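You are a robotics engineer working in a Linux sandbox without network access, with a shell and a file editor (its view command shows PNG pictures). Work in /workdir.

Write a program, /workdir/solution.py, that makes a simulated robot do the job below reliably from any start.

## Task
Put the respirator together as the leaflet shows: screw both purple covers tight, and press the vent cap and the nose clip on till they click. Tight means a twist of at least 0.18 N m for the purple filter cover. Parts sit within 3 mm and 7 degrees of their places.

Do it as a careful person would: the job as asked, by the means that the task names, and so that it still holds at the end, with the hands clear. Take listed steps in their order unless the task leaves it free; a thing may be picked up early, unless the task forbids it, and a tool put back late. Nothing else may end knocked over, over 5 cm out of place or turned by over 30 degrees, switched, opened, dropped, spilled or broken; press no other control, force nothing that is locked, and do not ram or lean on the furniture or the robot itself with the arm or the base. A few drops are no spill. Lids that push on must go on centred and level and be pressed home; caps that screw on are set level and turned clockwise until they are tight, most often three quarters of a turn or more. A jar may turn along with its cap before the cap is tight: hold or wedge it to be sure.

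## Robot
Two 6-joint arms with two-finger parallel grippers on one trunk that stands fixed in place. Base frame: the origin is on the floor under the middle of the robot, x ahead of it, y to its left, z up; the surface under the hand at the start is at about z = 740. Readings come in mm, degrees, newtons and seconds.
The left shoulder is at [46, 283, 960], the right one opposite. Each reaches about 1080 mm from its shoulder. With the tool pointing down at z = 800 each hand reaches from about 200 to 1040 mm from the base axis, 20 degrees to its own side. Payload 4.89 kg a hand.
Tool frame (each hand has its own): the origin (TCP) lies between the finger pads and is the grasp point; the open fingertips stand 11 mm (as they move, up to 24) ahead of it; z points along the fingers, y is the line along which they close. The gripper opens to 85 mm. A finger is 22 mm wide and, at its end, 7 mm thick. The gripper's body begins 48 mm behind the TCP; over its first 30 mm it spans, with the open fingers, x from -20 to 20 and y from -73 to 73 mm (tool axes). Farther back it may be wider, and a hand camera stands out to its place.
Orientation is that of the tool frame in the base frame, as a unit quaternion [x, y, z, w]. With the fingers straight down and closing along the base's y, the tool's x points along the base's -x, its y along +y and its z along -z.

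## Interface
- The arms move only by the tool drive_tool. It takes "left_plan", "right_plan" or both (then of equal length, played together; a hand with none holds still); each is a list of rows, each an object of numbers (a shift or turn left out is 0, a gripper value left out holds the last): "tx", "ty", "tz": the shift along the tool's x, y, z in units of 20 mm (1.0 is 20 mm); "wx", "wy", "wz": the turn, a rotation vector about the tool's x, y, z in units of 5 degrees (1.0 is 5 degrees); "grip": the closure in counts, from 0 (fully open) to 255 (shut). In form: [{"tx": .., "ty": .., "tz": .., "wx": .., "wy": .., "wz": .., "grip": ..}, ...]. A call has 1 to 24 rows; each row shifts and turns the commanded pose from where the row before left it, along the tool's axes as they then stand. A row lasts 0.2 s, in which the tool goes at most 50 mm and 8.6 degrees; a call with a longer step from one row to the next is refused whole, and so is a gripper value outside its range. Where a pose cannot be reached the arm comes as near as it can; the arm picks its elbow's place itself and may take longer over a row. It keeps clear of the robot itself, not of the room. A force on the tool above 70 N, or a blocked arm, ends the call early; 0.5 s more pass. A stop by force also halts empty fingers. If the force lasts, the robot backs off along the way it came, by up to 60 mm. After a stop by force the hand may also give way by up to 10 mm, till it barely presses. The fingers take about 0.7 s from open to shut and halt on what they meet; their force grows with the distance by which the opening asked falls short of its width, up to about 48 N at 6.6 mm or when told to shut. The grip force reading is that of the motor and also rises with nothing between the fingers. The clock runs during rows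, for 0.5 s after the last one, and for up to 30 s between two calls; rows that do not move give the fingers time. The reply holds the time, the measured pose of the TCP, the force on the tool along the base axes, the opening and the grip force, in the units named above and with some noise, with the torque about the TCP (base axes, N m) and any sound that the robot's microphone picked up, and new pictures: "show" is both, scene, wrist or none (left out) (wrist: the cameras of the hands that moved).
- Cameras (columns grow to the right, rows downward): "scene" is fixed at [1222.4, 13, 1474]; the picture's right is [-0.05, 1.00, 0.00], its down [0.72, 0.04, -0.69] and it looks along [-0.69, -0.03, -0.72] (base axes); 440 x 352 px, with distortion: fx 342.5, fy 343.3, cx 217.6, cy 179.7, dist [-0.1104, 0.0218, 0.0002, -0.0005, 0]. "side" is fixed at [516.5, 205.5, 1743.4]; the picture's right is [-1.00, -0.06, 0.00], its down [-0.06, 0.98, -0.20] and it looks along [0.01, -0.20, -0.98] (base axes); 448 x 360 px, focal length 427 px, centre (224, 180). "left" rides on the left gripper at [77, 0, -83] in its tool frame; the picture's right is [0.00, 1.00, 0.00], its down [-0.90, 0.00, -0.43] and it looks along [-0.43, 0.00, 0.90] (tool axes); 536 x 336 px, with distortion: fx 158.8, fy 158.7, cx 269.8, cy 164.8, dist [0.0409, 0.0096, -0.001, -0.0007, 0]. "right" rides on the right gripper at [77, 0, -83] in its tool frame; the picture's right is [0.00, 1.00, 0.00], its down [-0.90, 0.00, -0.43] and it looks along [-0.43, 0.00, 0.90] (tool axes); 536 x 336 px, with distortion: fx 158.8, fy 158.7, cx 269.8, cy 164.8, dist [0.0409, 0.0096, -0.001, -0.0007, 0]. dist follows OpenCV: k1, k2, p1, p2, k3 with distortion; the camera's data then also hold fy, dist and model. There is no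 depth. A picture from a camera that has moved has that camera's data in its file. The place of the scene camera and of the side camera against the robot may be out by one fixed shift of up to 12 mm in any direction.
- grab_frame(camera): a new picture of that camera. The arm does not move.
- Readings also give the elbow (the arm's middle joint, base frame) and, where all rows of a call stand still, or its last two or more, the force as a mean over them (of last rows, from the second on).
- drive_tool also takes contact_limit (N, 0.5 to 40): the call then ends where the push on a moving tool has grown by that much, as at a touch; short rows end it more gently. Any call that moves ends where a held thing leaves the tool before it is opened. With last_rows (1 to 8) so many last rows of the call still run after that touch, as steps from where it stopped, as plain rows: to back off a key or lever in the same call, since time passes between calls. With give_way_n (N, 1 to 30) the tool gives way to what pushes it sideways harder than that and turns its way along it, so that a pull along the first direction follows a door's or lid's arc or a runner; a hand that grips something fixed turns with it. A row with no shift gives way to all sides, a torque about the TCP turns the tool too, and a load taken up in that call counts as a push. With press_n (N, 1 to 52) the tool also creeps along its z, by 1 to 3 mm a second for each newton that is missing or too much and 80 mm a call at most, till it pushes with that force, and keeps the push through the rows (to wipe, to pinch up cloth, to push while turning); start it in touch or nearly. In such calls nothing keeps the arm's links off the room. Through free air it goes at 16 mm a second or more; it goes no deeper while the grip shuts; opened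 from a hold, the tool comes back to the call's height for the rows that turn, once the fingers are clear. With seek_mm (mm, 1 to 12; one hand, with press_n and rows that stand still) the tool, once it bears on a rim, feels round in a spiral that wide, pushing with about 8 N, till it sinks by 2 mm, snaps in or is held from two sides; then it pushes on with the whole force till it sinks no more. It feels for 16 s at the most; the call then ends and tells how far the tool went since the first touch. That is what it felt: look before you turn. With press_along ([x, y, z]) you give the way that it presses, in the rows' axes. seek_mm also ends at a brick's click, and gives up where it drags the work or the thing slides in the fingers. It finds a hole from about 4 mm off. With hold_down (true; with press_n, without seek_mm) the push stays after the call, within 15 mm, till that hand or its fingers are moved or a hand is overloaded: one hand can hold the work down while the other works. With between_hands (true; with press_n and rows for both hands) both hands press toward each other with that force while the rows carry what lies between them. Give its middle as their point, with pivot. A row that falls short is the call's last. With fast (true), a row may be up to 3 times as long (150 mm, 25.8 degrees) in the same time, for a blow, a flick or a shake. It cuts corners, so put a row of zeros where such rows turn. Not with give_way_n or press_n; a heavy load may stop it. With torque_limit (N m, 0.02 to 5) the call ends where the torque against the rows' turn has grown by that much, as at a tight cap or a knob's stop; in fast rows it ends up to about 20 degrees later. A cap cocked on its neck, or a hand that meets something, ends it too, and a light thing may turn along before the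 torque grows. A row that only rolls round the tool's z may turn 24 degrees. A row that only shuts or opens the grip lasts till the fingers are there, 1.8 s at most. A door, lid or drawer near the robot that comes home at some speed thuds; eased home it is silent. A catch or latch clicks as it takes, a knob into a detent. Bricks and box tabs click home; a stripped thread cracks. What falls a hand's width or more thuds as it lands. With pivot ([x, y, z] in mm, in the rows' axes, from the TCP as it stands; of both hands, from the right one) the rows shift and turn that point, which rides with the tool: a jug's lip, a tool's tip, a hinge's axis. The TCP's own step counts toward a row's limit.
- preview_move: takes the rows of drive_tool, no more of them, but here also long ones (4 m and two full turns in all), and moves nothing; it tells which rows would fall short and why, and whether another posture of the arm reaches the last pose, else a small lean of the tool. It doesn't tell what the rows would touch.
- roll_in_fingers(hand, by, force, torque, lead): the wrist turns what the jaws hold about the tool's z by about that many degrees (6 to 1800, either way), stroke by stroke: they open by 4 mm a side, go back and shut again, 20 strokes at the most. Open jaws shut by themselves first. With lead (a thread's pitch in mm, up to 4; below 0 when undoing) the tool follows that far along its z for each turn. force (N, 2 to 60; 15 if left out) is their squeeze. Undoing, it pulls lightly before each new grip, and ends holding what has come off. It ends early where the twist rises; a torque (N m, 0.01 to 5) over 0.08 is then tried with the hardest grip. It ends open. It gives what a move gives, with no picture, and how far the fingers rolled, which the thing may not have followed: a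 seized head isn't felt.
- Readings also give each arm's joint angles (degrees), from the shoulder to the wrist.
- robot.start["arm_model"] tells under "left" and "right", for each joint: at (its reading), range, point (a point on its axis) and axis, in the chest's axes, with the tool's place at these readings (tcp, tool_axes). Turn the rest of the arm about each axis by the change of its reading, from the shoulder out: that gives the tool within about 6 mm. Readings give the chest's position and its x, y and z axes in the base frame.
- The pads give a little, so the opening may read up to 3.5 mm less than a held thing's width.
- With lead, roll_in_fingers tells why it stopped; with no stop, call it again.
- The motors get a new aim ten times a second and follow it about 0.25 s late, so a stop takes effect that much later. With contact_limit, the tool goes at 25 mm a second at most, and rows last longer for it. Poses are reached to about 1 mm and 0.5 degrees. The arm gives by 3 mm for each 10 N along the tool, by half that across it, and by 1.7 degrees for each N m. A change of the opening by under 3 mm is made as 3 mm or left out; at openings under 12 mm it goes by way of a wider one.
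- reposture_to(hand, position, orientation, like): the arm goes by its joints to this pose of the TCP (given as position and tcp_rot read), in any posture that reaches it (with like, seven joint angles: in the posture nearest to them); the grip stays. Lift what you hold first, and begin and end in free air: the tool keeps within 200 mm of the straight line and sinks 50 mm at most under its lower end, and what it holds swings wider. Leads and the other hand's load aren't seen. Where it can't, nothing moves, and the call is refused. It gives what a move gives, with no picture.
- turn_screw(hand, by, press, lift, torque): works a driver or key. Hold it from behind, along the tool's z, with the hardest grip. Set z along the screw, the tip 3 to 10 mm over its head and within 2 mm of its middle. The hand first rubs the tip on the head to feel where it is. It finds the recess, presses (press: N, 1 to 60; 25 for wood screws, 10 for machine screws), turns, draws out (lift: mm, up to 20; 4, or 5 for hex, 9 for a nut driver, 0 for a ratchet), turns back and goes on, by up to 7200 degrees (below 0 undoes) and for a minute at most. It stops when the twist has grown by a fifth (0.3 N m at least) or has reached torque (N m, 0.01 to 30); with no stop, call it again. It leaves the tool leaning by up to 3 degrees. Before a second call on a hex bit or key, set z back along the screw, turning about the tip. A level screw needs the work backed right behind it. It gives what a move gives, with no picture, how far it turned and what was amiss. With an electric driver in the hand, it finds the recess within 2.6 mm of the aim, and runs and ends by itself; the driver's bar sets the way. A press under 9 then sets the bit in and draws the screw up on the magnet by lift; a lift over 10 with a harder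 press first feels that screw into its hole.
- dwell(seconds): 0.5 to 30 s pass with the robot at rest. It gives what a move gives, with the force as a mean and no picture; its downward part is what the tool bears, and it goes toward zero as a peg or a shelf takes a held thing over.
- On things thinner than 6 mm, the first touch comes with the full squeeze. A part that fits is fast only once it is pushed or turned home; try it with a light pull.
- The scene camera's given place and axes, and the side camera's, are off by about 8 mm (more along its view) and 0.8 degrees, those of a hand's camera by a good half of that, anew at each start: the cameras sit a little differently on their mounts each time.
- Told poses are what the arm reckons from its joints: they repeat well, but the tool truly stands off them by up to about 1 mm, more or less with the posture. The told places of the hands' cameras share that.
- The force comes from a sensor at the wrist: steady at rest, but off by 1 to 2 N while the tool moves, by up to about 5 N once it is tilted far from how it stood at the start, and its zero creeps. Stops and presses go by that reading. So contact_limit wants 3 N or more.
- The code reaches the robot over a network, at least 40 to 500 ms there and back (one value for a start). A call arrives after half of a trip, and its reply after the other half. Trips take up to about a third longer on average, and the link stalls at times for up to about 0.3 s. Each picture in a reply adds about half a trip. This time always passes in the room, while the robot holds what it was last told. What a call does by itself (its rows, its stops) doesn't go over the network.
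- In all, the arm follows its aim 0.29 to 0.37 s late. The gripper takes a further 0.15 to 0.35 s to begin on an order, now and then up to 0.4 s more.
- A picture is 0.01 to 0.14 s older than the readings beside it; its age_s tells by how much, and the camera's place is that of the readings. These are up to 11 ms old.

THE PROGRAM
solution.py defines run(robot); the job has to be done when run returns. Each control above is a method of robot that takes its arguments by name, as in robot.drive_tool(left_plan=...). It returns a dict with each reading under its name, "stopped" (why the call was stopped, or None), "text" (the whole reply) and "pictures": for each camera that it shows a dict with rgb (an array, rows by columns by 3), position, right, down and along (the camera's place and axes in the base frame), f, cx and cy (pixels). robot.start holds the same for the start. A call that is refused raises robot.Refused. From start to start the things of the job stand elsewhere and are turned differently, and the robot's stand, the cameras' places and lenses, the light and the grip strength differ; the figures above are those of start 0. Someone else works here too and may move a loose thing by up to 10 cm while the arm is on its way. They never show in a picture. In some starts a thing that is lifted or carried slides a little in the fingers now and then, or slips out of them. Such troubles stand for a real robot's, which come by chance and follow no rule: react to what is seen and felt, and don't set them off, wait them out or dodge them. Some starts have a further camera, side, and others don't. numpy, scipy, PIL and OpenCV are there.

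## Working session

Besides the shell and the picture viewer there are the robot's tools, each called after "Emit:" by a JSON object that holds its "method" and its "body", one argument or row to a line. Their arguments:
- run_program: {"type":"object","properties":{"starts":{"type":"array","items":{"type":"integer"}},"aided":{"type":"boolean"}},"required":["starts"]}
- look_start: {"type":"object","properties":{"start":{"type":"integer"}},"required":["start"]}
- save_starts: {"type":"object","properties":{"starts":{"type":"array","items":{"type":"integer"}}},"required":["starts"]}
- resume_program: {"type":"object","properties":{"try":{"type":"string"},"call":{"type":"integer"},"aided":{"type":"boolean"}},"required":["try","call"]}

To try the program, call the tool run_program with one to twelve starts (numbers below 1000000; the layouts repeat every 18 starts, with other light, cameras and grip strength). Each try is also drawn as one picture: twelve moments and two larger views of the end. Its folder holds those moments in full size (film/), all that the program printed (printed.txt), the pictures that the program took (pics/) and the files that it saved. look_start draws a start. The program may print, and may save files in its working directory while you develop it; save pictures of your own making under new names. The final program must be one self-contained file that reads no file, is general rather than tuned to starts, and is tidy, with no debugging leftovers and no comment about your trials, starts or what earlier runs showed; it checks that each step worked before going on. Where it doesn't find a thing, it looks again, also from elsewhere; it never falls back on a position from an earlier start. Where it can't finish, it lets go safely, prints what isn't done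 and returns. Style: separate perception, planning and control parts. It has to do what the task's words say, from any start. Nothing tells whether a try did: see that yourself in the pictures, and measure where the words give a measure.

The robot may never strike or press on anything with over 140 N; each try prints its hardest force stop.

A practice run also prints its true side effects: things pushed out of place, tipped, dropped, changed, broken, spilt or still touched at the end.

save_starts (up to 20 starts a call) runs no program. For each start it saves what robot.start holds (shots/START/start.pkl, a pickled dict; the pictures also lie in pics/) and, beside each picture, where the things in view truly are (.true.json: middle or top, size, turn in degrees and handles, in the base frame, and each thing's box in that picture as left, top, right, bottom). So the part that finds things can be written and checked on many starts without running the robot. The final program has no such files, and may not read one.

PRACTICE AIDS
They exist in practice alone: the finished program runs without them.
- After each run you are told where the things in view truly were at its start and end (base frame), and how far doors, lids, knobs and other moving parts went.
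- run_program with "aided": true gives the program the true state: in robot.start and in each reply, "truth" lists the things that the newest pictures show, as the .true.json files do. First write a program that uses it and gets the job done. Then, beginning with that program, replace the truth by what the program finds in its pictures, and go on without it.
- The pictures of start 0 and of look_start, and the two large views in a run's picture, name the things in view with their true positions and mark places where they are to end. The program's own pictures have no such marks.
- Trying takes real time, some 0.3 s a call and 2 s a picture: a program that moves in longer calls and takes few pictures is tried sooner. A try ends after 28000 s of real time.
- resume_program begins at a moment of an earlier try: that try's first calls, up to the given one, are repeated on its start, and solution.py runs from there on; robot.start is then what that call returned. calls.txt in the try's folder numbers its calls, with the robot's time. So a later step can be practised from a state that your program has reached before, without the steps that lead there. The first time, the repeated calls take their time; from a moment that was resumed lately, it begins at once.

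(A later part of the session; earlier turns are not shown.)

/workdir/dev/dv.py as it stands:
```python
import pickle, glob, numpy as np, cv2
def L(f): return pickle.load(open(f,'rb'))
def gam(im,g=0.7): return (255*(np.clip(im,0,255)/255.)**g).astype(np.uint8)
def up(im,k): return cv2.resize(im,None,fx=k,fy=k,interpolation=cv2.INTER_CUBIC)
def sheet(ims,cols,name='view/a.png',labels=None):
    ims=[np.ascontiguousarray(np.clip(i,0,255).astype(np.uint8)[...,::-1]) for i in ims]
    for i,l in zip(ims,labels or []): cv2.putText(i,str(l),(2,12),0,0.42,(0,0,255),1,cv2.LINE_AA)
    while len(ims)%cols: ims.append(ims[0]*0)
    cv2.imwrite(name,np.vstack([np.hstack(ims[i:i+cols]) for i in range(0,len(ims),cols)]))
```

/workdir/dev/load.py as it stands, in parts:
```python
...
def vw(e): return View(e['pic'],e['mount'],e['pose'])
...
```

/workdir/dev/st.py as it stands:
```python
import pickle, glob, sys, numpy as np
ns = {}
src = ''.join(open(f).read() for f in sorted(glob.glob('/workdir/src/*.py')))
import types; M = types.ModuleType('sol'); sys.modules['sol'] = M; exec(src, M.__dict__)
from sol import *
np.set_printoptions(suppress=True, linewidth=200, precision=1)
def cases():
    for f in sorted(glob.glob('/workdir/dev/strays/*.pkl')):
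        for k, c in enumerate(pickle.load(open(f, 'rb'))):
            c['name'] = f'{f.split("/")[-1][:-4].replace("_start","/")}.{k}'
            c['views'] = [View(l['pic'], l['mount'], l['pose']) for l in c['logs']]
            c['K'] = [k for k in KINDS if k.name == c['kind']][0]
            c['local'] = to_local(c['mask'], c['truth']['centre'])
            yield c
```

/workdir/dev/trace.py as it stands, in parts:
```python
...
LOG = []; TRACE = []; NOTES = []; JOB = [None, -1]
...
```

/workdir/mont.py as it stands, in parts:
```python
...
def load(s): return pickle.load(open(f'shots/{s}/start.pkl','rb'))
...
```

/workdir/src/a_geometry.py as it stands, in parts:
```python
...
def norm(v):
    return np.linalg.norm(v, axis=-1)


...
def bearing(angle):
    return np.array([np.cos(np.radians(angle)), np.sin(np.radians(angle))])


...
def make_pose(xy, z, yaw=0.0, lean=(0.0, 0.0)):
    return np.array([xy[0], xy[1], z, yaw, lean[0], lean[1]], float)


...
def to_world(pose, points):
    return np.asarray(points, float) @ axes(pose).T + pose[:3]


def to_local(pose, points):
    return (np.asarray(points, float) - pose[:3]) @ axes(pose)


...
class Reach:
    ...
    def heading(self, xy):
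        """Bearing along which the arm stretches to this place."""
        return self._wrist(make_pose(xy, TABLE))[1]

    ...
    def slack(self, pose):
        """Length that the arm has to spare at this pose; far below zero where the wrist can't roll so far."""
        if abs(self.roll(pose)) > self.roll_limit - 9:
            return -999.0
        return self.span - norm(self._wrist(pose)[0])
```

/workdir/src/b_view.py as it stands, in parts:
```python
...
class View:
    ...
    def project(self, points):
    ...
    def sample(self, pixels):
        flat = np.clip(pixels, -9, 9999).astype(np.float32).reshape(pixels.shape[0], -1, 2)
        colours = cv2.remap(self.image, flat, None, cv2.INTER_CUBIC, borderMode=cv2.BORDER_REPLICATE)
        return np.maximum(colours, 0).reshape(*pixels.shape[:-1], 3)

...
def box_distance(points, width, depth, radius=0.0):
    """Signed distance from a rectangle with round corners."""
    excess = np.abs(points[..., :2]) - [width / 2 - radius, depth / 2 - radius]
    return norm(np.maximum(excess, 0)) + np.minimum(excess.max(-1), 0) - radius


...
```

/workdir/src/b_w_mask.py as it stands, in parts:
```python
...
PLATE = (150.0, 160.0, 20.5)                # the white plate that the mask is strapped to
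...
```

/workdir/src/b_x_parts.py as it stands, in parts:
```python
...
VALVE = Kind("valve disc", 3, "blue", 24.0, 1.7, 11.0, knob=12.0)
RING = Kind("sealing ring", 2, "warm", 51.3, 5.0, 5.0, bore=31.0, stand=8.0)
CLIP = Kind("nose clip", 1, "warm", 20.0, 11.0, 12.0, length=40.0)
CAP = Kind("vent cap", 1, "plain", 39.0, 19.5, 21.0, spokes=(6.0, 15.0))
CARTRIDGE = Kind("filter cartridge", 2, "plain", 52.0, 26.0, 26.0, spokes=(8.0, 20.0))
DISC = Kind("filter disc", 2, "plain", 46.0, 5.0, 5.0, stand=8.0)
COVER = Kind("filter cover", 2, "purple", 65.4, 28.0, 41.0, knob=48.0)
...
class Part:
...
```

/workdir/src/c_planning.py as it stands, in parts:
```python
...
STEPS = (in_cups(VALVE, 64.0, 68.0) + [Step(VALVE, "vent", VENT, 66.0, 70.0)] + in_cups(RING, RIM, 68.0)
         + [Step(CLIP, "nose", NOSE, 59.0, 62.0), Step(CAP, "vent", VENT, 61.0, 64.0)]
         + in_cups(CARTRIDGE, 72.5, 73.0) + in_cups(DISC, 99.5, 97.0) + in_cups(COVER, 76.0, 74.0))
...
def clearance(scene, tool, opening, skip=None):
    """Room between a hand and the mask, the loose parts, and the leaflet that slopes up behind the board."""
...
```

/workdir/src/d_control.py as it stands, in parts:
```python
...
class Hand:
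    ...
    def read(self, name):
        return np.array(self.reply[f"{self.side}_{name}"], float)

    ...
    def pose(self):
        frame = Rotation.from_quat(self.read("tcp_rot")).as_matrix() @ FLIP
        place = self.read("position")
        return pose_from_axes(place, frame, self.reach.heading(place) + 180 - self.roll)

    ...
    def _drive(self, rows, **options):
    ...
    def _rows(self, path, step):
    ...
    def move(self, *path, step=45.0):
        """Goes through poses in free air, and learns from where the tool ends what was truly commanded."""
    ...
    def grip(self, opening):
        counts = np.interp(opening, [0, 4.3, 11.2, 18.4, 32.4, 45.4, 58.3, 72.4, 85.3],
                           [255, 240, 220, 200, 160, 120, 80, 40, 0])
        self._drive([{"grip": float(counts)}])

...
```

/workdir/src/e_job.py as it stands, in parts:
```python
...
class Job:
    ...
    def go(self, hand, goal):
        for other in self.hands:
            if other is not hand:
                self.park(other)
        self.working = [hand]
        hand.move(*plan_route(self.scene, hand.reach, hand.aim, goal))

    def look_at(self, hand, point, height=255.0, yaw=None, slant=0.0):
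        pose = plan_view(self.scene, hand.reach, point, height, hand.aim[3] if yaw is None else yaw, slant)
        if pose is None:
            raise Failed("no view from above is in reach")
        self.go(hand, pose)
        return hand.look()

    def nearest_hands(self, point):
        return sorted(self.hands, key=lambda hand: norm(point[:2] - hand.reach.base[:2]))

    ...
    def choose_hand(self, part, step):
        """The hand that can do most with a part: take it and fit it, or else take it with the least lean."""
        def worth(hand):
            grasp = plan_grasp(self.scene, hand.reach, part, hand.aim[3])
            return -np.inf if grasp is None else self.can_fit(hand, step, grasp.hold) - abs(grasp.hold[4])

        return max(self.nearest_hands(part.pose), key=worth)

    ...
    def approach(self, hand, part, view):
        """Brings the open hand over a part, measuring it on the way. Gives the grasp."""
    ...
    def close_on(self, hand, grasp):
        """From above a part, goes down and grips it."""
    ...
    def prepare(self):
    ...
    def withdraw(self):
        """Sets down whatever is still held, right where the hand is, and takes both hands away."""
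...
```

```bash
cd /workdir && grep -n -A22 "pick vent cap" runs/058_start6006/trace.txt | cut -c1-170 | head -36; cat > dev/t_a.py <<'E'
exec(open('dev/load.py').read())
d=L('runs/058_start6006/data.pkl'); ims=[];lab=[]
for i in range(59,74):
    e=d['log'][i]; ims.append(up(e['pic']['rgb'][10:250,150:390],1.25)); lab.append(f"{i} {e['tag']}")
sheet(ims,5,labels=lab)
for i in (60,66,67): print([t for t in d['log'][i]['truth'] if 'cap' in t['name']])
E
python3 dev/t_a.py
```

```text
35:[62] t=478 pick vent cap left at [960.1  98.8 829.7 325.1   9.6  -6.9] hold [-5.   0.  30.4  0.  12.   0. ] w=38.7 g=16.8
36-     * 480.0 [] the held thing left the tool; the commanded pose is now the  at [918.7, 70.9, 918.4]
37-  !lay_down: Lost the part left the fingers
38-   tried seat, fast False
39:[66] t=508 pick vent cap left at [935.6  72.1 828.9 314.8   5.6  -6. ] hold [-2.5  0.  30.   0.   8.   0. ] w=37.5 g=17.1
40-      feel False [ 0.5 -0.1 -0.5] F [ 0.9 -0.3  0.2]
41-      feel True [0.2 0.  4. ] F [0.8 0.  1.3]
42-   laid at [ 519.4 -319.5  749.   285.     0.     0. ]
43:[68] t=548 pick vent cap right at [ 519.6 -320.9  828.3  184.9    0.3    0.1] hold [-0.2  0.  28.6  0.   0.   0. ] w=38.7 g=17.2
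44-   aim [679.7 -72.5 838.6 180.   -0.   -0. ]
45-      feel True [-0.1  0.2 18.7] F [-0.3 -0.7  1.4]
46-      feel True [-0.5  0.4 17.8] F [-1.6 -0.7  2.5]
47-      feel True [-0.5  0.3 17.5] F [-0.9 -0.3  2.1]
48-  !attempt: Failed the vent cap does not go down on the vent
49-      feel False [-0.6  0.6 -0.6] F [-0.7  0.1 -0.4]
50-      feel True [-0.7  0.3  3.1] F [-0.6 -0.5  0.7]
51-   laid at [ 519.4 -319.5  749.   180.     0.     0. ]
52:[72] t=591 pick vent cap right at [ 518.3 -319.7  827.6  174.7   -0.1    0.1] hold [ 0.1  0.  28.9  0.   0.   0. ] w=38.7 g=17.5
53-   aim [679.3 -72.5 838.9 179.9  -0.   -0. ]
54-      feel True [ 0.  -0.2 18.5] F [-0.9 -0.6  0.9]
55-      feel True [-0.4 -0.4 17.1] F [-1.4 -0.8  2.8]
56-      feel True [-0.5 -0.3 17.6] F [-0.4  0.4  0.8]
57-  !attempt: Failed the vent cap does not go down on the vent
58-      feel False [ 0.5 -0.1 -0.1] F [-0.4 -0.6 -0.4]
59-      feel True [ 0.2 -0.2  2.9] F [ 0.2 -0.6 -0.5]
60-   laid at [ 519.4 -319.5  749.   180.     0.     0. ]
61:[76] t=635 pick vent cap right at [ 519.  -320.7  827.6  184.8    0.2    0. ] hold [-0.   0.  29.4  0.   0.   0. ] w=38.7 g=16.8
62-   aim [679.3 -72.3 839.4 180.   -0.   -0. ]
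63-      feel True [ 0.2 -0.1 18.5] F [-0.2 -0.4 -0.3]
64-      feel True [ 0.1 -0.1 18.6] F [-0.2 -0.3 -0.4]
65-      feel True [-0.   0.1 18. ] F [-0.6 -0.8  2.8]
66-  !attempt: Failed the vent cap does not go down on the vent
67-      feel False [-0.   0.5 -0.7] F [-0.9 -0.2 -0.3]
68-      feel True [0.3 0.4 3.2] F [-0.6  0.  -0.1]
69-   laid at [ 519.4 -319.5  749.   180.     0.     0. ]
70:[80] t=678 pick vent cap right at [ 519.9 -319.4  827.6  185.    -0.     0.1] hold [ 0.1  0.  28.3  0.   0.   0. ] w=38.4 g=17.2
[{'name': 'silver vent cap', 'centre': [965.0, 96.0, 759.0], 'size': [39.0, 39.0, 21.0], 'yaw': -76.0, 'tilt': 0, 'foot_top_z': [749.0, 770.0]}]
[{'name': 'silver vent cap', 'centre': [520.0, -320.0, 759.0], 'size': [39.0, 39.0, 21.0], 'yaw': -30.0, 'tilt': 180, 'foot_top_z': [749.0, 770.0]}]
[{'name': 'silver vent cap', 'centre': [520.0, -320.0, 759.0], 'size': [39.0, 39.0, 21.0], 'yaw': -30.0, 'tilt': 180, 'foot_top_z': [749.0, 770.0]}]
```

View /workdir/view/a.png

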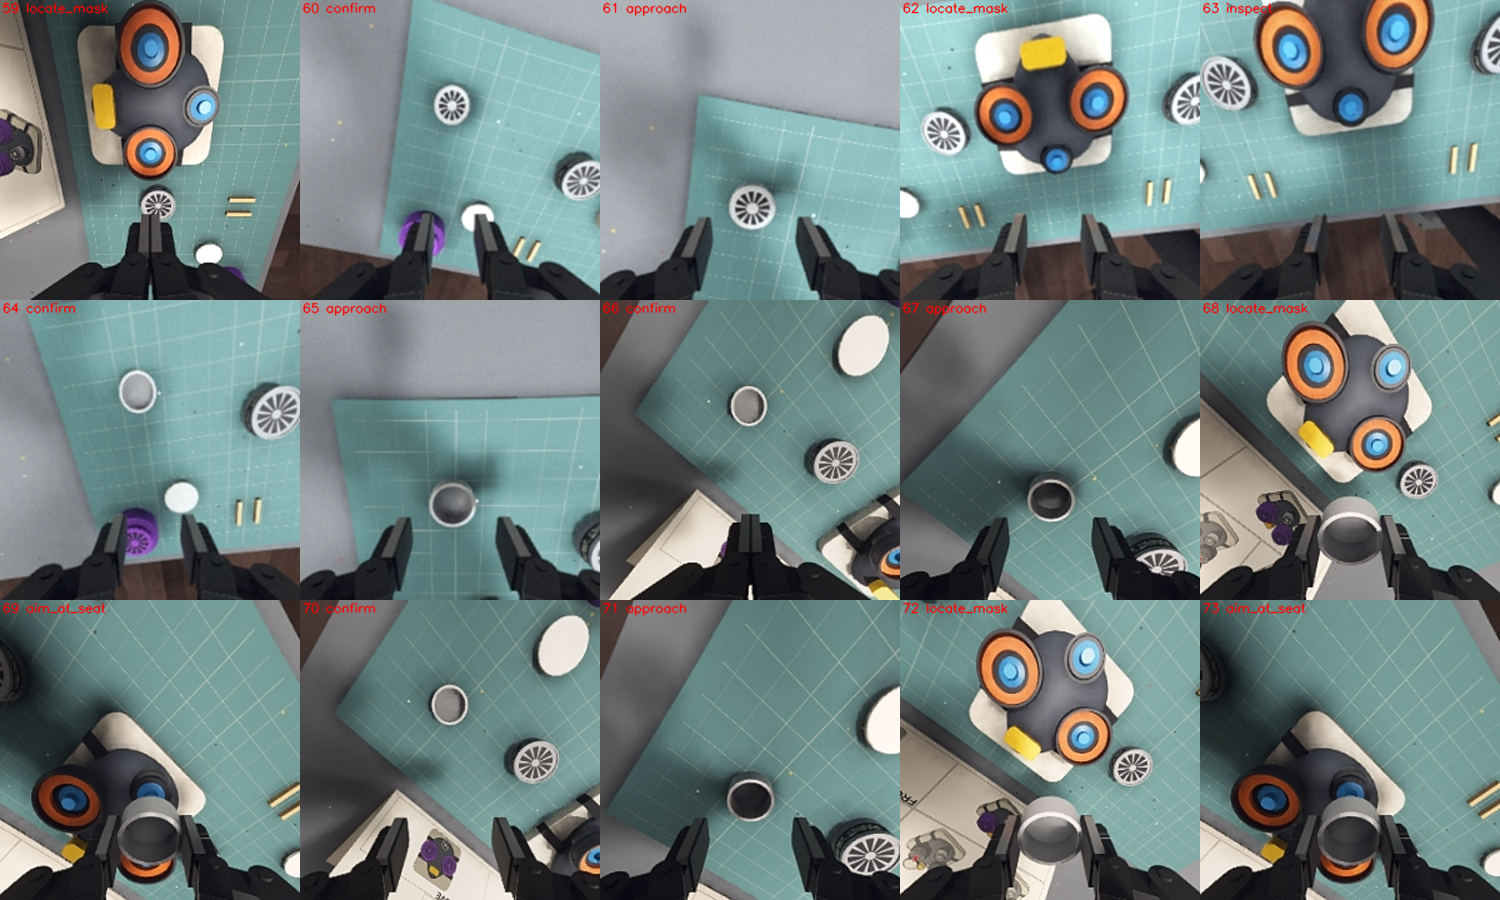

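```bash
cd /workdir && cat > build.sh <<'E'
#!/bin/sh
# ./build.sh final            -> deliverable
# ./build.sh [x_a x_b ...]    -> development build that loads dev/trace.py and the named experiments from other files
cd /workdir; cat src/*.py > solution.py
if [ "$1" != final ]; then
  for f in trace "$@"; do echo "exec(compile(open('/workdir/dev/$f.py').read(), '$f', 'exec'))" >> solution.py; done
fi
python3 -m py_compile solution.py && wc -l solution.py
E
./build.sh final; md5sum solution.py; cat dev/x_recover.py | head -60; python3 - <<'E'
import pickle
d=pickle.load(open('/workdir/runs/058_start6006/data.pkl','rb'))
for t in d['log'][3]['truth']+d['log'][59]['truth']: print(t)
E
```

```text
1478 solution.py
72822e626cd07b5123719cbdba6935dd  solution.py

_attempt0, _aim0, _fit0 = Job.attempt, Job.aim_at_seat, Job.fit
DROPS = {}; OUT = []
STEPS = [s for s in STEPS if s.kind in (VALVE, RING, CARTRIDGE, DISC)]
def _aim1(self, hand, step, hold, height):
    if hand.hold is None or step.kind not in (RING, DISC) or DROPS.get(step, 0) >= 2: return _aim0(self, hand, step, hold, height)
    DROPS[step] = DROPS.get(step, 0) + 1
    ARM['on'] = True; ARM['p'] = 0.08
    try:
        _aim0(self, hand, step, hold, height)
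        ARM['now'] = True; hand.move(hand.aim + np.r_[random.uniform(2, 16) * bearing(random.uniform(0, 360)), -random.uniform(0, 25), 0, 0, 0])
    except Lost:
        ARM['on'] = ARM['now'] = False
        hand.rest(); hand.rest(); word = 'orange' if step.kind is RING else 'white'
        ts = {tuple(t['centre']): t for cam in (hand.side, 'scene') for t in self.robot.grab_frame(camera=cam)['truth'] if t['name'].startswith(word)}
        ts = [t for c, t in ts.items() if not self.scene.on_rails(Part(step.kind, make_pose(c, c[2] - 2.5)))
              and not (step.where.startswith('second') and norm(to_local(self.scene.mask, c)[:2] - CUPS[0]) < 3)]
        OUT.append(word[0] + step.where[0] + ':' + ' '.join('%.0f,%.0f,%.0f' % tuple(to_local(self.scene.mask, t['centre'])) + f'/{t["tilt"]}' for t in ts)); say(OUT[-1])
        raise
    finally: ARM['on'] = ARM['now'] = False
Job.aim_at_seat = _aim1
_rec0 = Job.recover
def _rec1(self, step, trouble):
    if str(trouble) != 'dropped': OUT.append('!' + str(trouble)[4:26])
    return _rec0(self, step, trouble)
Job.recover = _rec1
_trace(Job, 'search_mask', lambda j, r, h, s: OUT.append('S' + ('cup' if r else '+' if any(p.astray for p in j.scene.parts) else '-')) or f'search {r} ' + ' '.join(str(relative(j.scene.mask, p.pose)) for p in j.scene.parts if p.astray))
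_trace(Job, 'inspect', lambda j, r, h, s, *a: f'inspect {None if r is None else r[:2]}')
def run(robot):
    try: _run(robot)
    except Exception: say(traceback.format_exc()); print(traceback.format_exc()[-500:])
    print(' '.join(OUT)[:700])
    open('trace.txt', 'w').write('\n'.join(TRACE) + '\n')
    pickle.dump(dict(start=dict(robot.start), log=LOG[20:]), open('data.pkl', 'wb'))
{'name': 'respirator mask', 'centre': [716.0, -108.0, 789.0], 'size': [152.0, 160.0, 80.0], 'yaw': -135.0, 'tilt': 0, 'foot_top_z': [749.0, 829.0]}
{'name': 'blue valve disc', 'centre': [758.0, 189.0, 754.0], 'size': [24.0, 24.0, 11.0], 'yaw': -157.0, 'tilt': 0, 'foot_top_z': [749.0, 760.0]}
{'name': 'blue valve disc', 'centre': [904.0, -22.0, 754.0], 'size': [24.0, 24.0, 11.0], 'yaw': 78.0, 'tilt': 0, 'foot_top_z': [749.0, 760.0]}
{'name': 'blue valve disc', 'centre': [679.0, -243.0, 754.0], 'size': [24.0, 24.0, 11.0], 'yaw': -118.0, 'tilt': 0, 'foot_top_z': [749.0, 760.0]}
{'name': 'orange sealing ring', 'centre': [720.0, 100.0, 759.0], 'size': [51.0, 51.0, 5.0], 'yaw': -135.0, 'tilt': 0, 'foot_top_z': [757.0, 762.0]}
{'name': 'grey filter cartridge', 'centre': [805.0, -2.0, 762.0], 'size': [52.0, 52.0, 26.0], 'yaw': -150.0, 'tilt': 0, 'foot_top_z': [749.0, 775.0]}
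{'name': 'white filter disc', 'centre': [815.0, 139.0, 759.0], 'size': [46.0, 46.0, 5.0], 'yaw': -135.0, 'tilt': 0, 'foot_top_z': [757.0, 762.0]}
{'name': 'orange sealing ring', 'centre': [508.0, -112.0, 759.0], 'size': [51.0, 51.0, 5.0], 'yaw': -135.0, 'tilt': 0, 'foot_top_z': [757.0, 762.0]}
{'name': 'grey filter cartridge', 'centre': [582.0, -216.0, 762.0], 'size': [52.0, 52.0, 26.0], 'yaw': -125.0, 'tilt': 0, 'foot_top_z': [749.0, 775.0]}
{'name': 'white filter disc', 'centre': [469.0, -207.0, 759.0], 'size': [46.0, 46.0, 5.0], 'yaw': -135.0, 'tilt': 0, 'foot_top_z': [757.0, 762.0]}
{'name': 'purple filter cover', 'centre': [834.0, 222.0, 769.0], 'size': [66.0, 66.0, 41.0], 'yaw': -133.0, 'tilt': 0, 'foot_top_z': [749.0, 790.0]}
{'name': 'purple filter cover', 'centre': [406.0, -171.0, 769.0], 'size': [66.0, 66.0, 41.0], 'yaw': -45.0, 'tilt': 0, 'foot_top_z': [749.0, 790.0]}
{'name': 'silver vent cap', 'centre': [964.0, 96.0, 759.0], 'size': [39.0, 39.0, 21.0], 'yaw': -76.0, 'tilt': 0, 'foot_top_z': [749.0, 770.0]}
{'name': 'yellow nose clip', 'centre': [590.0, -371.0, 755.0], 'size': [40.0, 20.0, 12.0], 'yaw': 50.0, 'tilt': 0, 'foot_top_z': [749.0, 761.0]}
{'name': 'teal project board', 'centre': [681.0, -73.0, 748.0], 'size': [760.0, 330.0, 17.0], 'yaw': -135.0, 'tilt': 0, 'foot_top_z': [740.0, 757.0]}
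{'name': 'leaflet', 'centre': [846.0, -316.0, 873.0], 'size': [420.0, 193.0, 265.0], 'yaw': -135.0, 'tilt': 0, 'foot_top_z': [740.0, 1005.0]}
{'name': 'respirator mask', 'centre': [716.0, -108.0, 789.0], 'size': [152.0, 160.0, 80.0], 'yaw': -135.0, 'tilt': 0, 'foot_top_z': [749.0, 829.0]}
{'name': 'blue valve disc', 'centre': [679.0, -71.0, 824.0], 'size': [24.0, 24.0, 11.0], 'yaw': -146.0, 'tilt': 0, 'foot_top_z': [819.0, 830.0]}
{'name': 'blue valve disc', 'centre': [748.0, -76.0, 822.0], 'size': [24.0, 24.0, 11.0], 'yaw': 48.0, 'tilt': 0, 'foot_top_z': [817.0, 828.0]}
{'name': 'blue valve disc', 'centre': [683.0, -141.0, 822.0], 'size': [24.0, 24.0, 11.0], 'yaw': -117.0, 'tilt': 0, 'foot_top_z': [817.0, 828.0]}
{'name': 'orange sealing ring', 'centre': [684.0, -141.0, 819.0], 'size': [51.0, 51.0, 5.0], 'yaw': -134.0, 'tilt': 0, 'foot_top_z': [817.0, 822.0]}
{'name': 'grey filter cartridge', 'centre': [805.0, -2.0, 762.0], 'size': [52.0, 52.0, 26.0], 'yaw': -150.0, 'tilt': 0, 'foot_top_z': [749.0, 775.0]}
{'name': 'white filter disc', 'centre': [815.0, 139.0, 759.0], 'size': [46.0, 46.0, 5.0], 'yaw': -135.0, 'tilt': 0, 'foot_top_z': [757.0, 762.0]}
{'name': 'orange sealing ring', 'centre': [749.0, -76.0, 819.0], 'size': [51.0, 51.0, 5.0], 'yaw': -139.0, 'tilt': 0, 'foot_top_z': [817.0, 822.0]}
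{'name': 'grey filter cartridge', 'centre': [582.0, -216.0, 762.0], 'size': [52.0, 52.0, 26.0], 'yaw': -125.0, 'tilt': 0, 'foot_top_z': [749.0, 775.0]}
{'name': 'white filter disc', 'centre': [469.0, -207.0, 759.0], 'size': [46.0, 46.0, 5.0], 'yaw': -135.0, 'tilt': 0, 'foot_top_z': [757.0, 762.0]}
{'name': 'purple filter cover', 'centre': [834.0, 222.0, 769.0], 'size': [66.0, 66.0, 41.0], 'yaw': -133.0, 'tilt': 0, 'foot_top_z': [749.0, 790.0]}
{'name': 'purple filter cover', 'centre': [406.0, -171.0, 769.0], 'size': [66.0, 66.0, 41.0], 'yaw': -45.0, 'tilt': 0, 'foot_top_z': [749.0, 790.0]}
{'name': 'silver vent cap', 'centre': [965.0, 96.0, 759.0], 'size': [39.0, 39.0, 21.0], 'yaw': -76.0, 'tilt': 0, 'foot_top_z': [749.0, 770.0]}
{'name': 'yellow nose clip', 'centre': [749.0, -141.0, 817.0], 'size': [40.0, 20.0, 12.0], 'yaw': 45.0, 'tilt': 0, 'foot_top_z': [811.0, 823.0]}
{'name': 'teal project board', 'centre': [681.0, -73.0, 748.0], 'size': [760.0, 330.0, 17.0], 'yaw': -135.0, 'tilt': 0, 'foot_top_z': [740.0, 757.0]}
{'name': 'leaflet', 'centre': [846.0, -316.0, 873.0], 'size': [420.0, 193.0, 265.0], 'yaw': -135.0, 'tilt': 0, 'foot_top_z': [740.0, 1005.0]}
```

Emit:
{"method": "run_program", "body": {
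  "starts": [6008],
  "aided": true
}}

```text
start 6008: the program ran to its end; ended at 991 s after 617 calls; force stops 0; side effects: none; picture: runs/059_start6008/film.png
truly, at the start (base frame, mm): respirator mask middle [716.0, -108.0, 789.0], turned -135.0 degrees; blue valve disc middle [614.0, -156.0, 754.0], turned -4.0 degrees; blue valve disc middle [468.0, -40.0, 750.0], turned 130.0 degrees; blue valve disc middle [540.0, -54.0, 754.0], turned -60.0 degrees; orange sealing ring middle [720.0, 100.0, 759.0], turned -135.0 degrees; grey filter cartridge middle [637.0, 21.0, 762.0], turned 116.0 degrees; white filter disc middle [815.0, 139.0, 759.0], turned -135.0 degrees; orange sealing ring middle [508.0, -112.0, 759.0], turned -135.0 degrees; grey filter cartridge middle [421.0, -260.0, 762.0], turned 66.0 degrees; white filter disc middle [469.0, -207.0, 759.0], turned -135.0 degrees; purple filter cover middle [955.0, 133.0, 769.0], turned -75.0 degrees; purple filter cover middle [381.0, -172.0, 769.0], turned -28.0 degrees; silver vent cap middle [862.0, -8.0, 759.0], turned 28.0 degrees; yellow nose clip middle [588.0, -367.0, 755.0], turned 166.0 degrees; leaflet middle [932.0, -268.0, 873.0], turned -124.0 degrees; teal project board middle [681.0, -73.0, 748.0], turned -135.0 degrees
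truly, at the end (base frame, mm): respirator mask middle [713.0, -110.0, 789.0], turned -137.0 degrees; blue valve disc middle [679.0, -141.0, 822.0], turned -5.0 degrees; blue valve disc middle [678.0, -72.0, 824.0], turned 124.0 degrees; blue valve disc middle [747.0, -78.0, 822.0], turned -61.0 degrees; orange sealing ring middle [679.0, -142.0, 819.0], turned -126.0 degrees; grey filter cartridge middle [679.0, -141.0, 835.0], turned 147.0 degrees; white filter disc middle [679.0, -140.0, 848.0], turned -101.0 degrees; orange sealing ring middle [747.0, -79.0, 819.0], turned -137.0 degrees; grey filter cartridge middle [748.0, -78.0, 835.0], turned 69.0 degrees; white filter disc middle [747.0, -78.0, 848.0], turned -133.0 degrees; purple filter cover middle [679.0, -141.0, 843.0], turned -102.0 degrees; purple filter cover middle [747.0, -79.0, 843.0], turned -44.0 degrees; silver vent cap middle [678.0, -72.0, 824.0], turned 25.0 degrees; yellow nose clip middle [744.0, -144.0, 817.0], turned -137.0 degrees
```

```bash
cd /workdir && cat > dev/x_tools.py <<'E'
import random
WORD = {VALVE: 'blue', CLIP: 'yellow', CAP: 'silver', CARTRIDGE: 'grey', COVER: 'purple', RING: 'orange', DISC: 'white'}
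def truths(job, kind, cams=('side', 'scene')):
    return list({tuple(t['centre']): t for cam in cams for t in job.robot.grab_frame(camera=cam)['truth'] if t['name'].startswith(WORD[kind])}.values())
def toss(job, hand, kind, tilt):
    """Lets the held part go while the hand travels."""
    scene = job.scene
    for _ in range(300):
        spot = to_world(scene.board, [random.uniform(-300, 300), random.uniform(-90, 70), 0])
        if box_distance(to_local(scene.mask, spot), *PLATE) < 15: continue
        way = bearing(random.uniform(0, 360))
        mid = make_pose(spot, scene.floor + random.uniform(150, 200), hand.reach.heading(spot) + 180 + random.uniform(-90, 90), tilt * bearing(random.uniform(0, 360)))
        a, b = (mid + np.r_[k * way, 0, 0, 0, 0] for k in (-110, 70))
        if all(hand.reach.slack(p) > 10 and clearance(scene, p, 85) > 20 for p in (a, b)): break
    job.go(hand, a)
    rows = hand._rows([b], 45.0); rows[0]['grip'] = 0.0
    hand.hold = None
    try: hand._drive(rows); hand.aim = b
    except Failed: pass
    job.robot.dwell(seconds=2); hand.grip(85)
    return spot
def save(robot, first=0):
    open('trace.txt', 'w').write('\n'.join(TRACE) + '\n')
    pickle.dump(dict(start=dict(robot.start), log=LOG[first:]), open('data.pkl', 'wb'))
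E
cat > dev/x_drop.py <<'E'
def run(robot):
    job = Job(robot); out = []
    try:
        job.prepare(); first = len(LOG); keep = []
        for kind in (COVER, CARTRIDGE, CAP, CLIP, VALVE):
            step = next(s for s in STEPS if s.kind is kind)
            todo = [p for p in job.scene.parts if p.kind is kind and p.score > 0.4][:kind.count]
            for part in todo:
                for n, tilt in enumerate((random.uniform(0, 15), random.uniform(0, 15), 40, 50)):
                    others = [p for p in job.scene.parts if p is not part]
                    try:
                        hand = job.choose_hand(part, step)
                        view = job.look_at(hand, part.pose)
                        grasp = job.approach(hand, part, view); job.close_on(hand, grasp); job.scene.parts = others
                        hand.move(grasp.above, step=20.0)
                        spot = toss(job, hand, kind, tilt)
                    except Failed as e:
                        out.append('!' + str(e)[:25]); hand.hold = None; break
                    job.look_at(hand, spot, 330)
                    ts = [t for t in truths(job, kind, (hand.side, 'side', 'scene')) if all(norm(p.pose[:2] - t['centre'][:2]) > 8 for p in others if p.kind is kind)]
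                    if not ts: out.append(f'{WORD[kind][:3]}:gone'); break
                    t = min(ts, key=lambda t: norm(np.array(t['centre'][:2]) - spot[:2])); c = np.array(t['centre'])
                    out.append(f'{WORD[kind][:3]}{n}:{t["tilt"]}/{t["foot_top_z"][0] - 749:.0f}/{norm(c[:2] - spot[:2]):.0f}')
                    part = Part(kind, make_pose(c, 749, t['yaw'])); job.scene.parts = others + [part]
                    if t['tilt'] > 5 or n == 0:
                        k = len(LOG); hand = job.nearest_hands(c)[0]
                        for off, h in (((0, 0), 255), ((90, 0), 220), ((0, 90), 220), ((-90, 0), 220), ((0, -90), 220)):
                            with suppress(Failed): job.look_at(hand, c[:2] + off, h)
                        keep.append(dict(kind=kind.name, truth=t, views=LOG[k:], parts=[(p.kind.name, p.pose) for p in others], rails=job.scene.rails))
                    if t['tilt'] > 5 or t['foot_top_z'][0] < 745: break
        job.withdraw()
    except Exception: print(traceback.format_exc()[-500:])
    print(' '.join(out))
    pickle.dump(keep, open('drops.pkl', 'wb'))
E
./build.sh x_tools x_drop
```

```text
1481 solution.py
```

Emit:
{"method": "run_program", "body": {
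  "starts": [3,7,15,4],
  "aided": true
}}

```text
start 3: the program ran to its end; ended at 1273 s after 802 calls; force stops 0; side effects: resp pad1 on the floor; picture: runs/060_start3/film.png
truly, at the start (base frame, mm): respirator mask middle [681.0, -2.0, 789.0], turned -135.0 degrees; blue valve disc middle [602.0, 202.0, 754.0], turned 89.0 degrees; blue valve disc middle [709.0, 303.0, 754.0], turned -68.0 degrees; blue valve disc middle [774.0, 153.0, 754.0], turned -158.0 degrees; orange sealing ring middle [684.0, 206.0, 759.0], turned -135.0 degrees; grey filter cartridge middle [905.0, 102.0, 762.0], turned 41.0 degrees; white filter disc middle [780.0, 245.0, 759.0], turned -135.0 degrees; orange sealing ring middle [472.0, -6.0, 759.0], turned -135.0 degrees; grey filter cartridge middle [616.0, -156.0, 762.0], turned 8.0 degrees; white filter disc middle [433.0, -101.0, 759.0], turned -135.0 degrees; purple filter cover middle [886.0, 237.0, 769.0], turned 104.0 degrees; purple filter cover middle [469.0, -219.0, 769.0], turned -54.0 degrees; silver vent cap middle [790.0, 336.0, 759.0], turned -93.0 degrees; yellow nose clip middle [378.0, -121.0, 755.0], turned -23.0 degrees; teal project board middle [646.0, 33.0, 748.0], turned -135.0 degrees; leaflet middle [908.0, -134.0, 873.0], turned -127.0 degrees
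truly, at the end (base frame, mm): respirator mask middle [681.0, -2.0, 789.0], turned -135.0 degrees; blue valve disc middle [837.0, 212.0, 754.0], turned -10.0 degrees; blue valve disc middle [413.0, -108.0, 760.0], turned -175.0 degrees; blue valve disc middle [457.0, -63.0, 757.0], turned 22.0 degrees; orange sealing ring middle [684.0, 209.0, 759.0], turned -134.0 degrees; grey filter cartridge middle [515.0, -56.0, 762.0], turned 19.0 degrees; white filter disc middle [780.0, 245.0, 759.0], turned -135.0 degrees; orange sealing ring middle [474.0, -6.0, 759.0], turned -135.0 degrees; grey filter cartridge middle [642.0, 117.0, 775.0], turned 44.0 degrees; white filter disc middle [282.0, 112.0, 2.0], turned 152.0 degrees; purple filter cover middle [428.0, 0.0, 776.0], turned 112.0 degrees; purple filter cover middle [575.0, 140.0, 769.0], turned 135.0 degrees; silver vent cap middle [345.0, -83.0, 759.0], turned 27.0 degrees; yellow nose clip middle [468.0, -135.0, 755.0], turned -152.0 degrees
pur0:14/-1/63 pur0:180/0/84 gre0:0/0/18 gre1:0/0/49 gre2:90/0/138 gre0:180/0/32 sil0:0/0/69 sil1:180/0/115 yel0:0/0/85 yel1:0/0/85 yel2:0/0/51 yel3:0/0/57 blu0:0/0/22 blu1:28/-2/47 blu0:0/0/50 blu1:0/0/57 blu2:119/-9/93 blu0:0/0/51 blu1:0/0/38 blu2:0/0/13 blu3:0/0/89

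start 7: the program ran to its end; ended at 821 s after 621 calls; force stops 0; side effects: none; picture: runs/060_start7/film.png
truly, at the start (base frame, mm): respirator mask middle [681.0, -2.0, 789.0], turned -135.0 degrees; blue valve disc middle [900.0, 237.0, 754.0], turned 41.0 degrees; blue valve disc middle [392.0, -28.0, 754.0], turned -59.0 degrees; blue valve disc middle [539.0, 98.0, 754.0], turned 49.0 degrees; orange sealing ring middle [684.0, 206.0, 759.0], turned -135.0 degrees; grey filter cartridge middle [748.0, 156.0, 762.0], turned 162.0 degrees; white filter disc middle [780.0, 245.0, 759.0], turned -135.0 degrees; orange sealing ring middle [472.0, -6.0, 759.0], turned -135.0 degrees; grey filter cartridge middle [472.0, -239.0, 762.0], turned -146.0 degrees; white filter disc middle [433.0, -101.0, 759.0], turned -135.0 degrees; purple filter cover middle [595.0, 128.0, 769.0], turned -142.0 degrees; purple filter cover middle [382.0, -165.0, 769.0], turned 49.0 degrees; silver vent cap middle [710.0, 296.0, 759.0], turned 133.0 degrees; yellow nose clip middle [598.0, -191.0, 755.0], turned -20.0 degrees; teal project board middle [646.0, 33.0, 748.0], turned -135.0 degrees; leaflet middle [853.0, -197.0, 873.0], turned -132.0 degrees
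truly, at the end (base frame, mm): respirator mask middle [681.0, -2.0, 789.0], turned -135.0 degrees; blue valve disc middle [379.0, -277.0, 748.0], turned 30.0 degrees; blue valve disc middle [392.0, -28.0, 754.0], turned -59.0 degrees; blue valve disc middle [551.0, -220.0, 757.0], turned 53.0 degrees; orange sealing ring middle [686.0, 210.0, 759.0], turned -138.0 degrees; grey filter cartridge middle [412.0, -37.0, 769.0], turned -179.0 degrees; white filter disc middle [781.0, 246.0, 759.0], turned -134.0 degrees; orange sealing ring middle [472.0, -6.0, 759.0], turned -135.0 degrees; grey filter cartridge middle [780.0, 141.0, 762.0], turned -148.0 degrees; purple filter cover middle [726.0, 224.0, 777.0], turned 159.0 degrees; purple filter cover middle [441.0, -97.0, 769.0], turned -105.0 degrees; silver vent cap middle [522.0, -161.0, 759.0], turned 75.0 degrees; yellow nose clip middle [568.0, -80.0, 755.0], turned 83.0 degrees
pur0:0/0/82 pur1:12/-3/76 pur0:13/-3/42 gre0:0/0/53 gre1:17/-3/45 gre0:0/0/46 gre1:0/0/160 gre2:0/0/47 gre3:0/0/29 sil0:180/0/51 yel0:180/0/81 !the valve disc can't be r blu0:119/-18/112 blu0:0/0/88 blu1:0/0/88 blu2:119/-9/94

start 15: the program ran to its end; ended at 974 s after 637 calls; force stops 0; side effects: resp valve0 on the floor; resp can0 on the floor; resp can1 on the floor; picture: runs/060_start15/film.png
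truly, at the start (base frame, mm): respirator mask middle [681.0, -73.0, 789.0], turned -135.0 degrees; blue valve disc middle [909.0, 161.0, 754.0], turned -72.0 degrees; blue valve disc middle [708.0, 235.0, 754.0], turned -19.0 degrees; blue valve disc middle [409.0, -100.0, 754.0], turned 36.0 degrees; orange sealing ring middle [684.0, 136.0, 759.0], turned -135.0 degrees; grey filter cartridge middle [795.0, 37.0, 762.0], turned -24.0 degrees; white filter disc middle [780.0, 175.0, 759.0], turned -135.0 degrees; orange sealing ring middle [472.0, -76.0, 759.0], turned -135.0 degrees; grey filter cartridge middle [502.0, 17.0, 762.0], turned 150.0 degrees; white filter disc middle [433.0, -172.0, 759.0], turned -135.0 degrees; purple filter cover middle [799.0, 266.0, 769.0], turned -48.0 degrees; purple filter cover middle [559.0, -245.0, 769.0], turned 53.0 degrees; silver vent cap middle [827.0, -37.0, 759.0], turned -49.0 degrees; yellow nose clip middle [600.0, 88.0, 755.0], turned 114.0 degrees; teal project board middle [646.0, -37.0, 748.0], turned -135.0 degrees; leaflet middle [869.0, -230.0, 873.0], turned -132.0 degrees
truly, at the end (base frame, mm): respirator mask middle [681.0, -73.0, 789.0], turned -135.0 degrees; blue valve disc middle [621.0, 9.0, 754.0], turned -97.0 degrees; blue valve disc middle [551.0, -17.0, 757.0], turned -28.0 degrees; orange sealing ring middle [684.0, 136.0, 759.0], turned -135.0 degrees; white filter disc middle [790.0, 195.0, 757.0], turned -133.0 degrees; orange sealing ring middle [494.0, -66.0, 758.0], turned -129.0 degrees; white filter disc middle [433.0, -172.0, 759.0], turned -135.0 degrees; purple filter cover middle [739.0, 160.0, 769.0], turned 28.0 degrees; purple filter cover middle [494.0, -27.0, 775.0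], turned -51.0 degrees; silver vent cap middle [593.0, -21.0, 768.0], turned 75.0 degrees; yellow nose clip middle [646.0, 108.0, 755.0], turned 99.0 degrees
truly, parts that move: brown kit box left front ear turns from 90 (shut) to 0 (open) degrees: -0 at the start, -0 to -0 on the way, -0 at the end; brown kit box left side turns from 90 (shut) to 0 (open) degrees: 0 at the start, 0 to 0 on the way, 0 at the end
pur0:0/0/69 pur1:164/-2/109 pur0:180/0/29 gre0:180/-749/625 gre:gone sil0:0/0/52 sil1:0/0/95 sil2:143/-5/36 yel0:0/0/73 yel1:180/0/32 blu0:0/-749/550 blu0:119/-9/59 blu0:0/0/58 blu1:0/0/83 blu2:0/0/41 !the fingers met something

start 4: the program ran to its end; ended at 974 s after 740 calls; force stops 0; side effects: resp cover0 on the floor; picture: runs/060_start4/film.png
truly, at the start (base frame, mm): respirator mask middle [681.0, -73.0, 789.0], turned -135.0 degrees; blue valve disc middle [595.0, 59.0, 754.0], turned 44.0 degrees; blue valve disc middle [821.0, -22.0, 754.0], turned 53.0 degrees; blue valve disc middle [433.0, -275.0, 754.0], turned -126.0 degrees; orange sealing ring middle [684.0, 136.0, 759.0], turned -135.0 degrees; grey filter cartridge middle [704.0, 227.0, 762.0], turned -108.0 degrees; white filter disc middle [780.0, 175.0, 759.0], turned -135.0 degrees; orange sealing ring middle [472.0, -76.0, 759.0], turned -135.0 degrees; grey filter cartridge middle [354.0, -124.0, 762.0], turned -121.0 degrees; white filter disc middle [433.0, -172.0, 759.0], turned -135.0 degrees; purple filter cover middle [551.0, -21.0, 769.0], turned 130.0 degrees; purple filter cover middle [554.0, -162.0, 769.0], turned -17.0 degrees; silver vent cap middle [928.0, 63.0, 759.0], turned -166.0 degrees; yellow nose clip middle [557.0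, -322.0, 755.0], turned -52.0 degrees; teal project board middle [646.0, -37.0, 748.0], turned -135.0 degrees; leaflet middle [898.0, -209.0, 873.0], turned -138.0 degrees
truly, at the end (base frame, mm): respirator mask middle [681.0, -73.0, 789.0], turned -135.0 degrees; blue valve disc middle [717.0, 192.0, 757.0], turned -73.0 degrees; blue valve disc middle [644.0, 116.0, 757.0], turned 44.0 degrees; blue valve disc middle [414.0, -268.0, 754.0], turned -25.0 degrees; orange sealing ring middle [684.0, 135.0, 759.0], turned -135.0 degrees; grey filter cartridge middle [475.0, -46.0, 772.0], turned -143.0 degrees; white filter disc middle [780.0, 175.0, 759.0], turned -135.0 degrees; orange sealing ring middle [469.0, -76.0, 759.0], turned -136.0 degrees; grey filter cartridge middle [420.0, -68.0, 775.0], turned -19.0 degrees; white filter disc middle [434.0, -172.0, 759.0], turned -135.0 degrees; purple filter cover middle [593.0, -161.0, 769.0], turned 63.0 degrees; silver vent cap middle [419.0, -236.0, 759.0], turned -25.0 degrees; yellow nose clip middle [371.0, -168.0, 755.0], turned 89.0 degrees
pur0:0/0/30 pur1:0/0/96 pur2:180/0/23 pur0:180/-749/139 gre0:0/0/52 gre1:0/0/77 gre2:0/0/95 gre3:90/-10/75 gre0:0/0/81 gre1:27/-5/72 sil0:180/0/82 yel0:180/0/136 blu0:0/0/87 blu1:0/0/82 blu2:119/-9/61 blu0:0/0/38 blu1:119/-9/92 blu0:180/0/94
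```

```bash
cd /workdir && cat > dev/t_a.py <<'E'
exec(open('dev/load.py').read())
D=[d for f in sorted(glob.glob('runs/060_*/drops.pkl')) for d in L(f)]
D=[d for d in D if d['truth']['centre'][2]>700]
ims=[];lab=[]
seen={}
for i,d in sorted(enumerate(D),key=lambda x:(x[1]['kind'],x[1]['truth']['tilt'])):
    t=d['truth']; key=(d['kind'],t['tilt']); seen[key]=seen.get(key,0)+1
    if seen[key]>(1 if t['tilt']==0 else 2) or 0<t['tilt']<25: continue
    for e in d['views'][:3]:
        v=vw(e); c=v.project(t['centre']); half=max(t['size'][0]*.55,22); n=130
        g=c+(np.dstack(np.meshgrid(np.arange(n),np.arange(n)))-n/2)*2*half/n
        ims.append(gam(v.sample(g),.8)); lab.append(f"{i} {t['tilt']}")
sheet(ims,12,labels=lab); print(len(D))
E
python3 dev/t_a.py
```

```text
46
```

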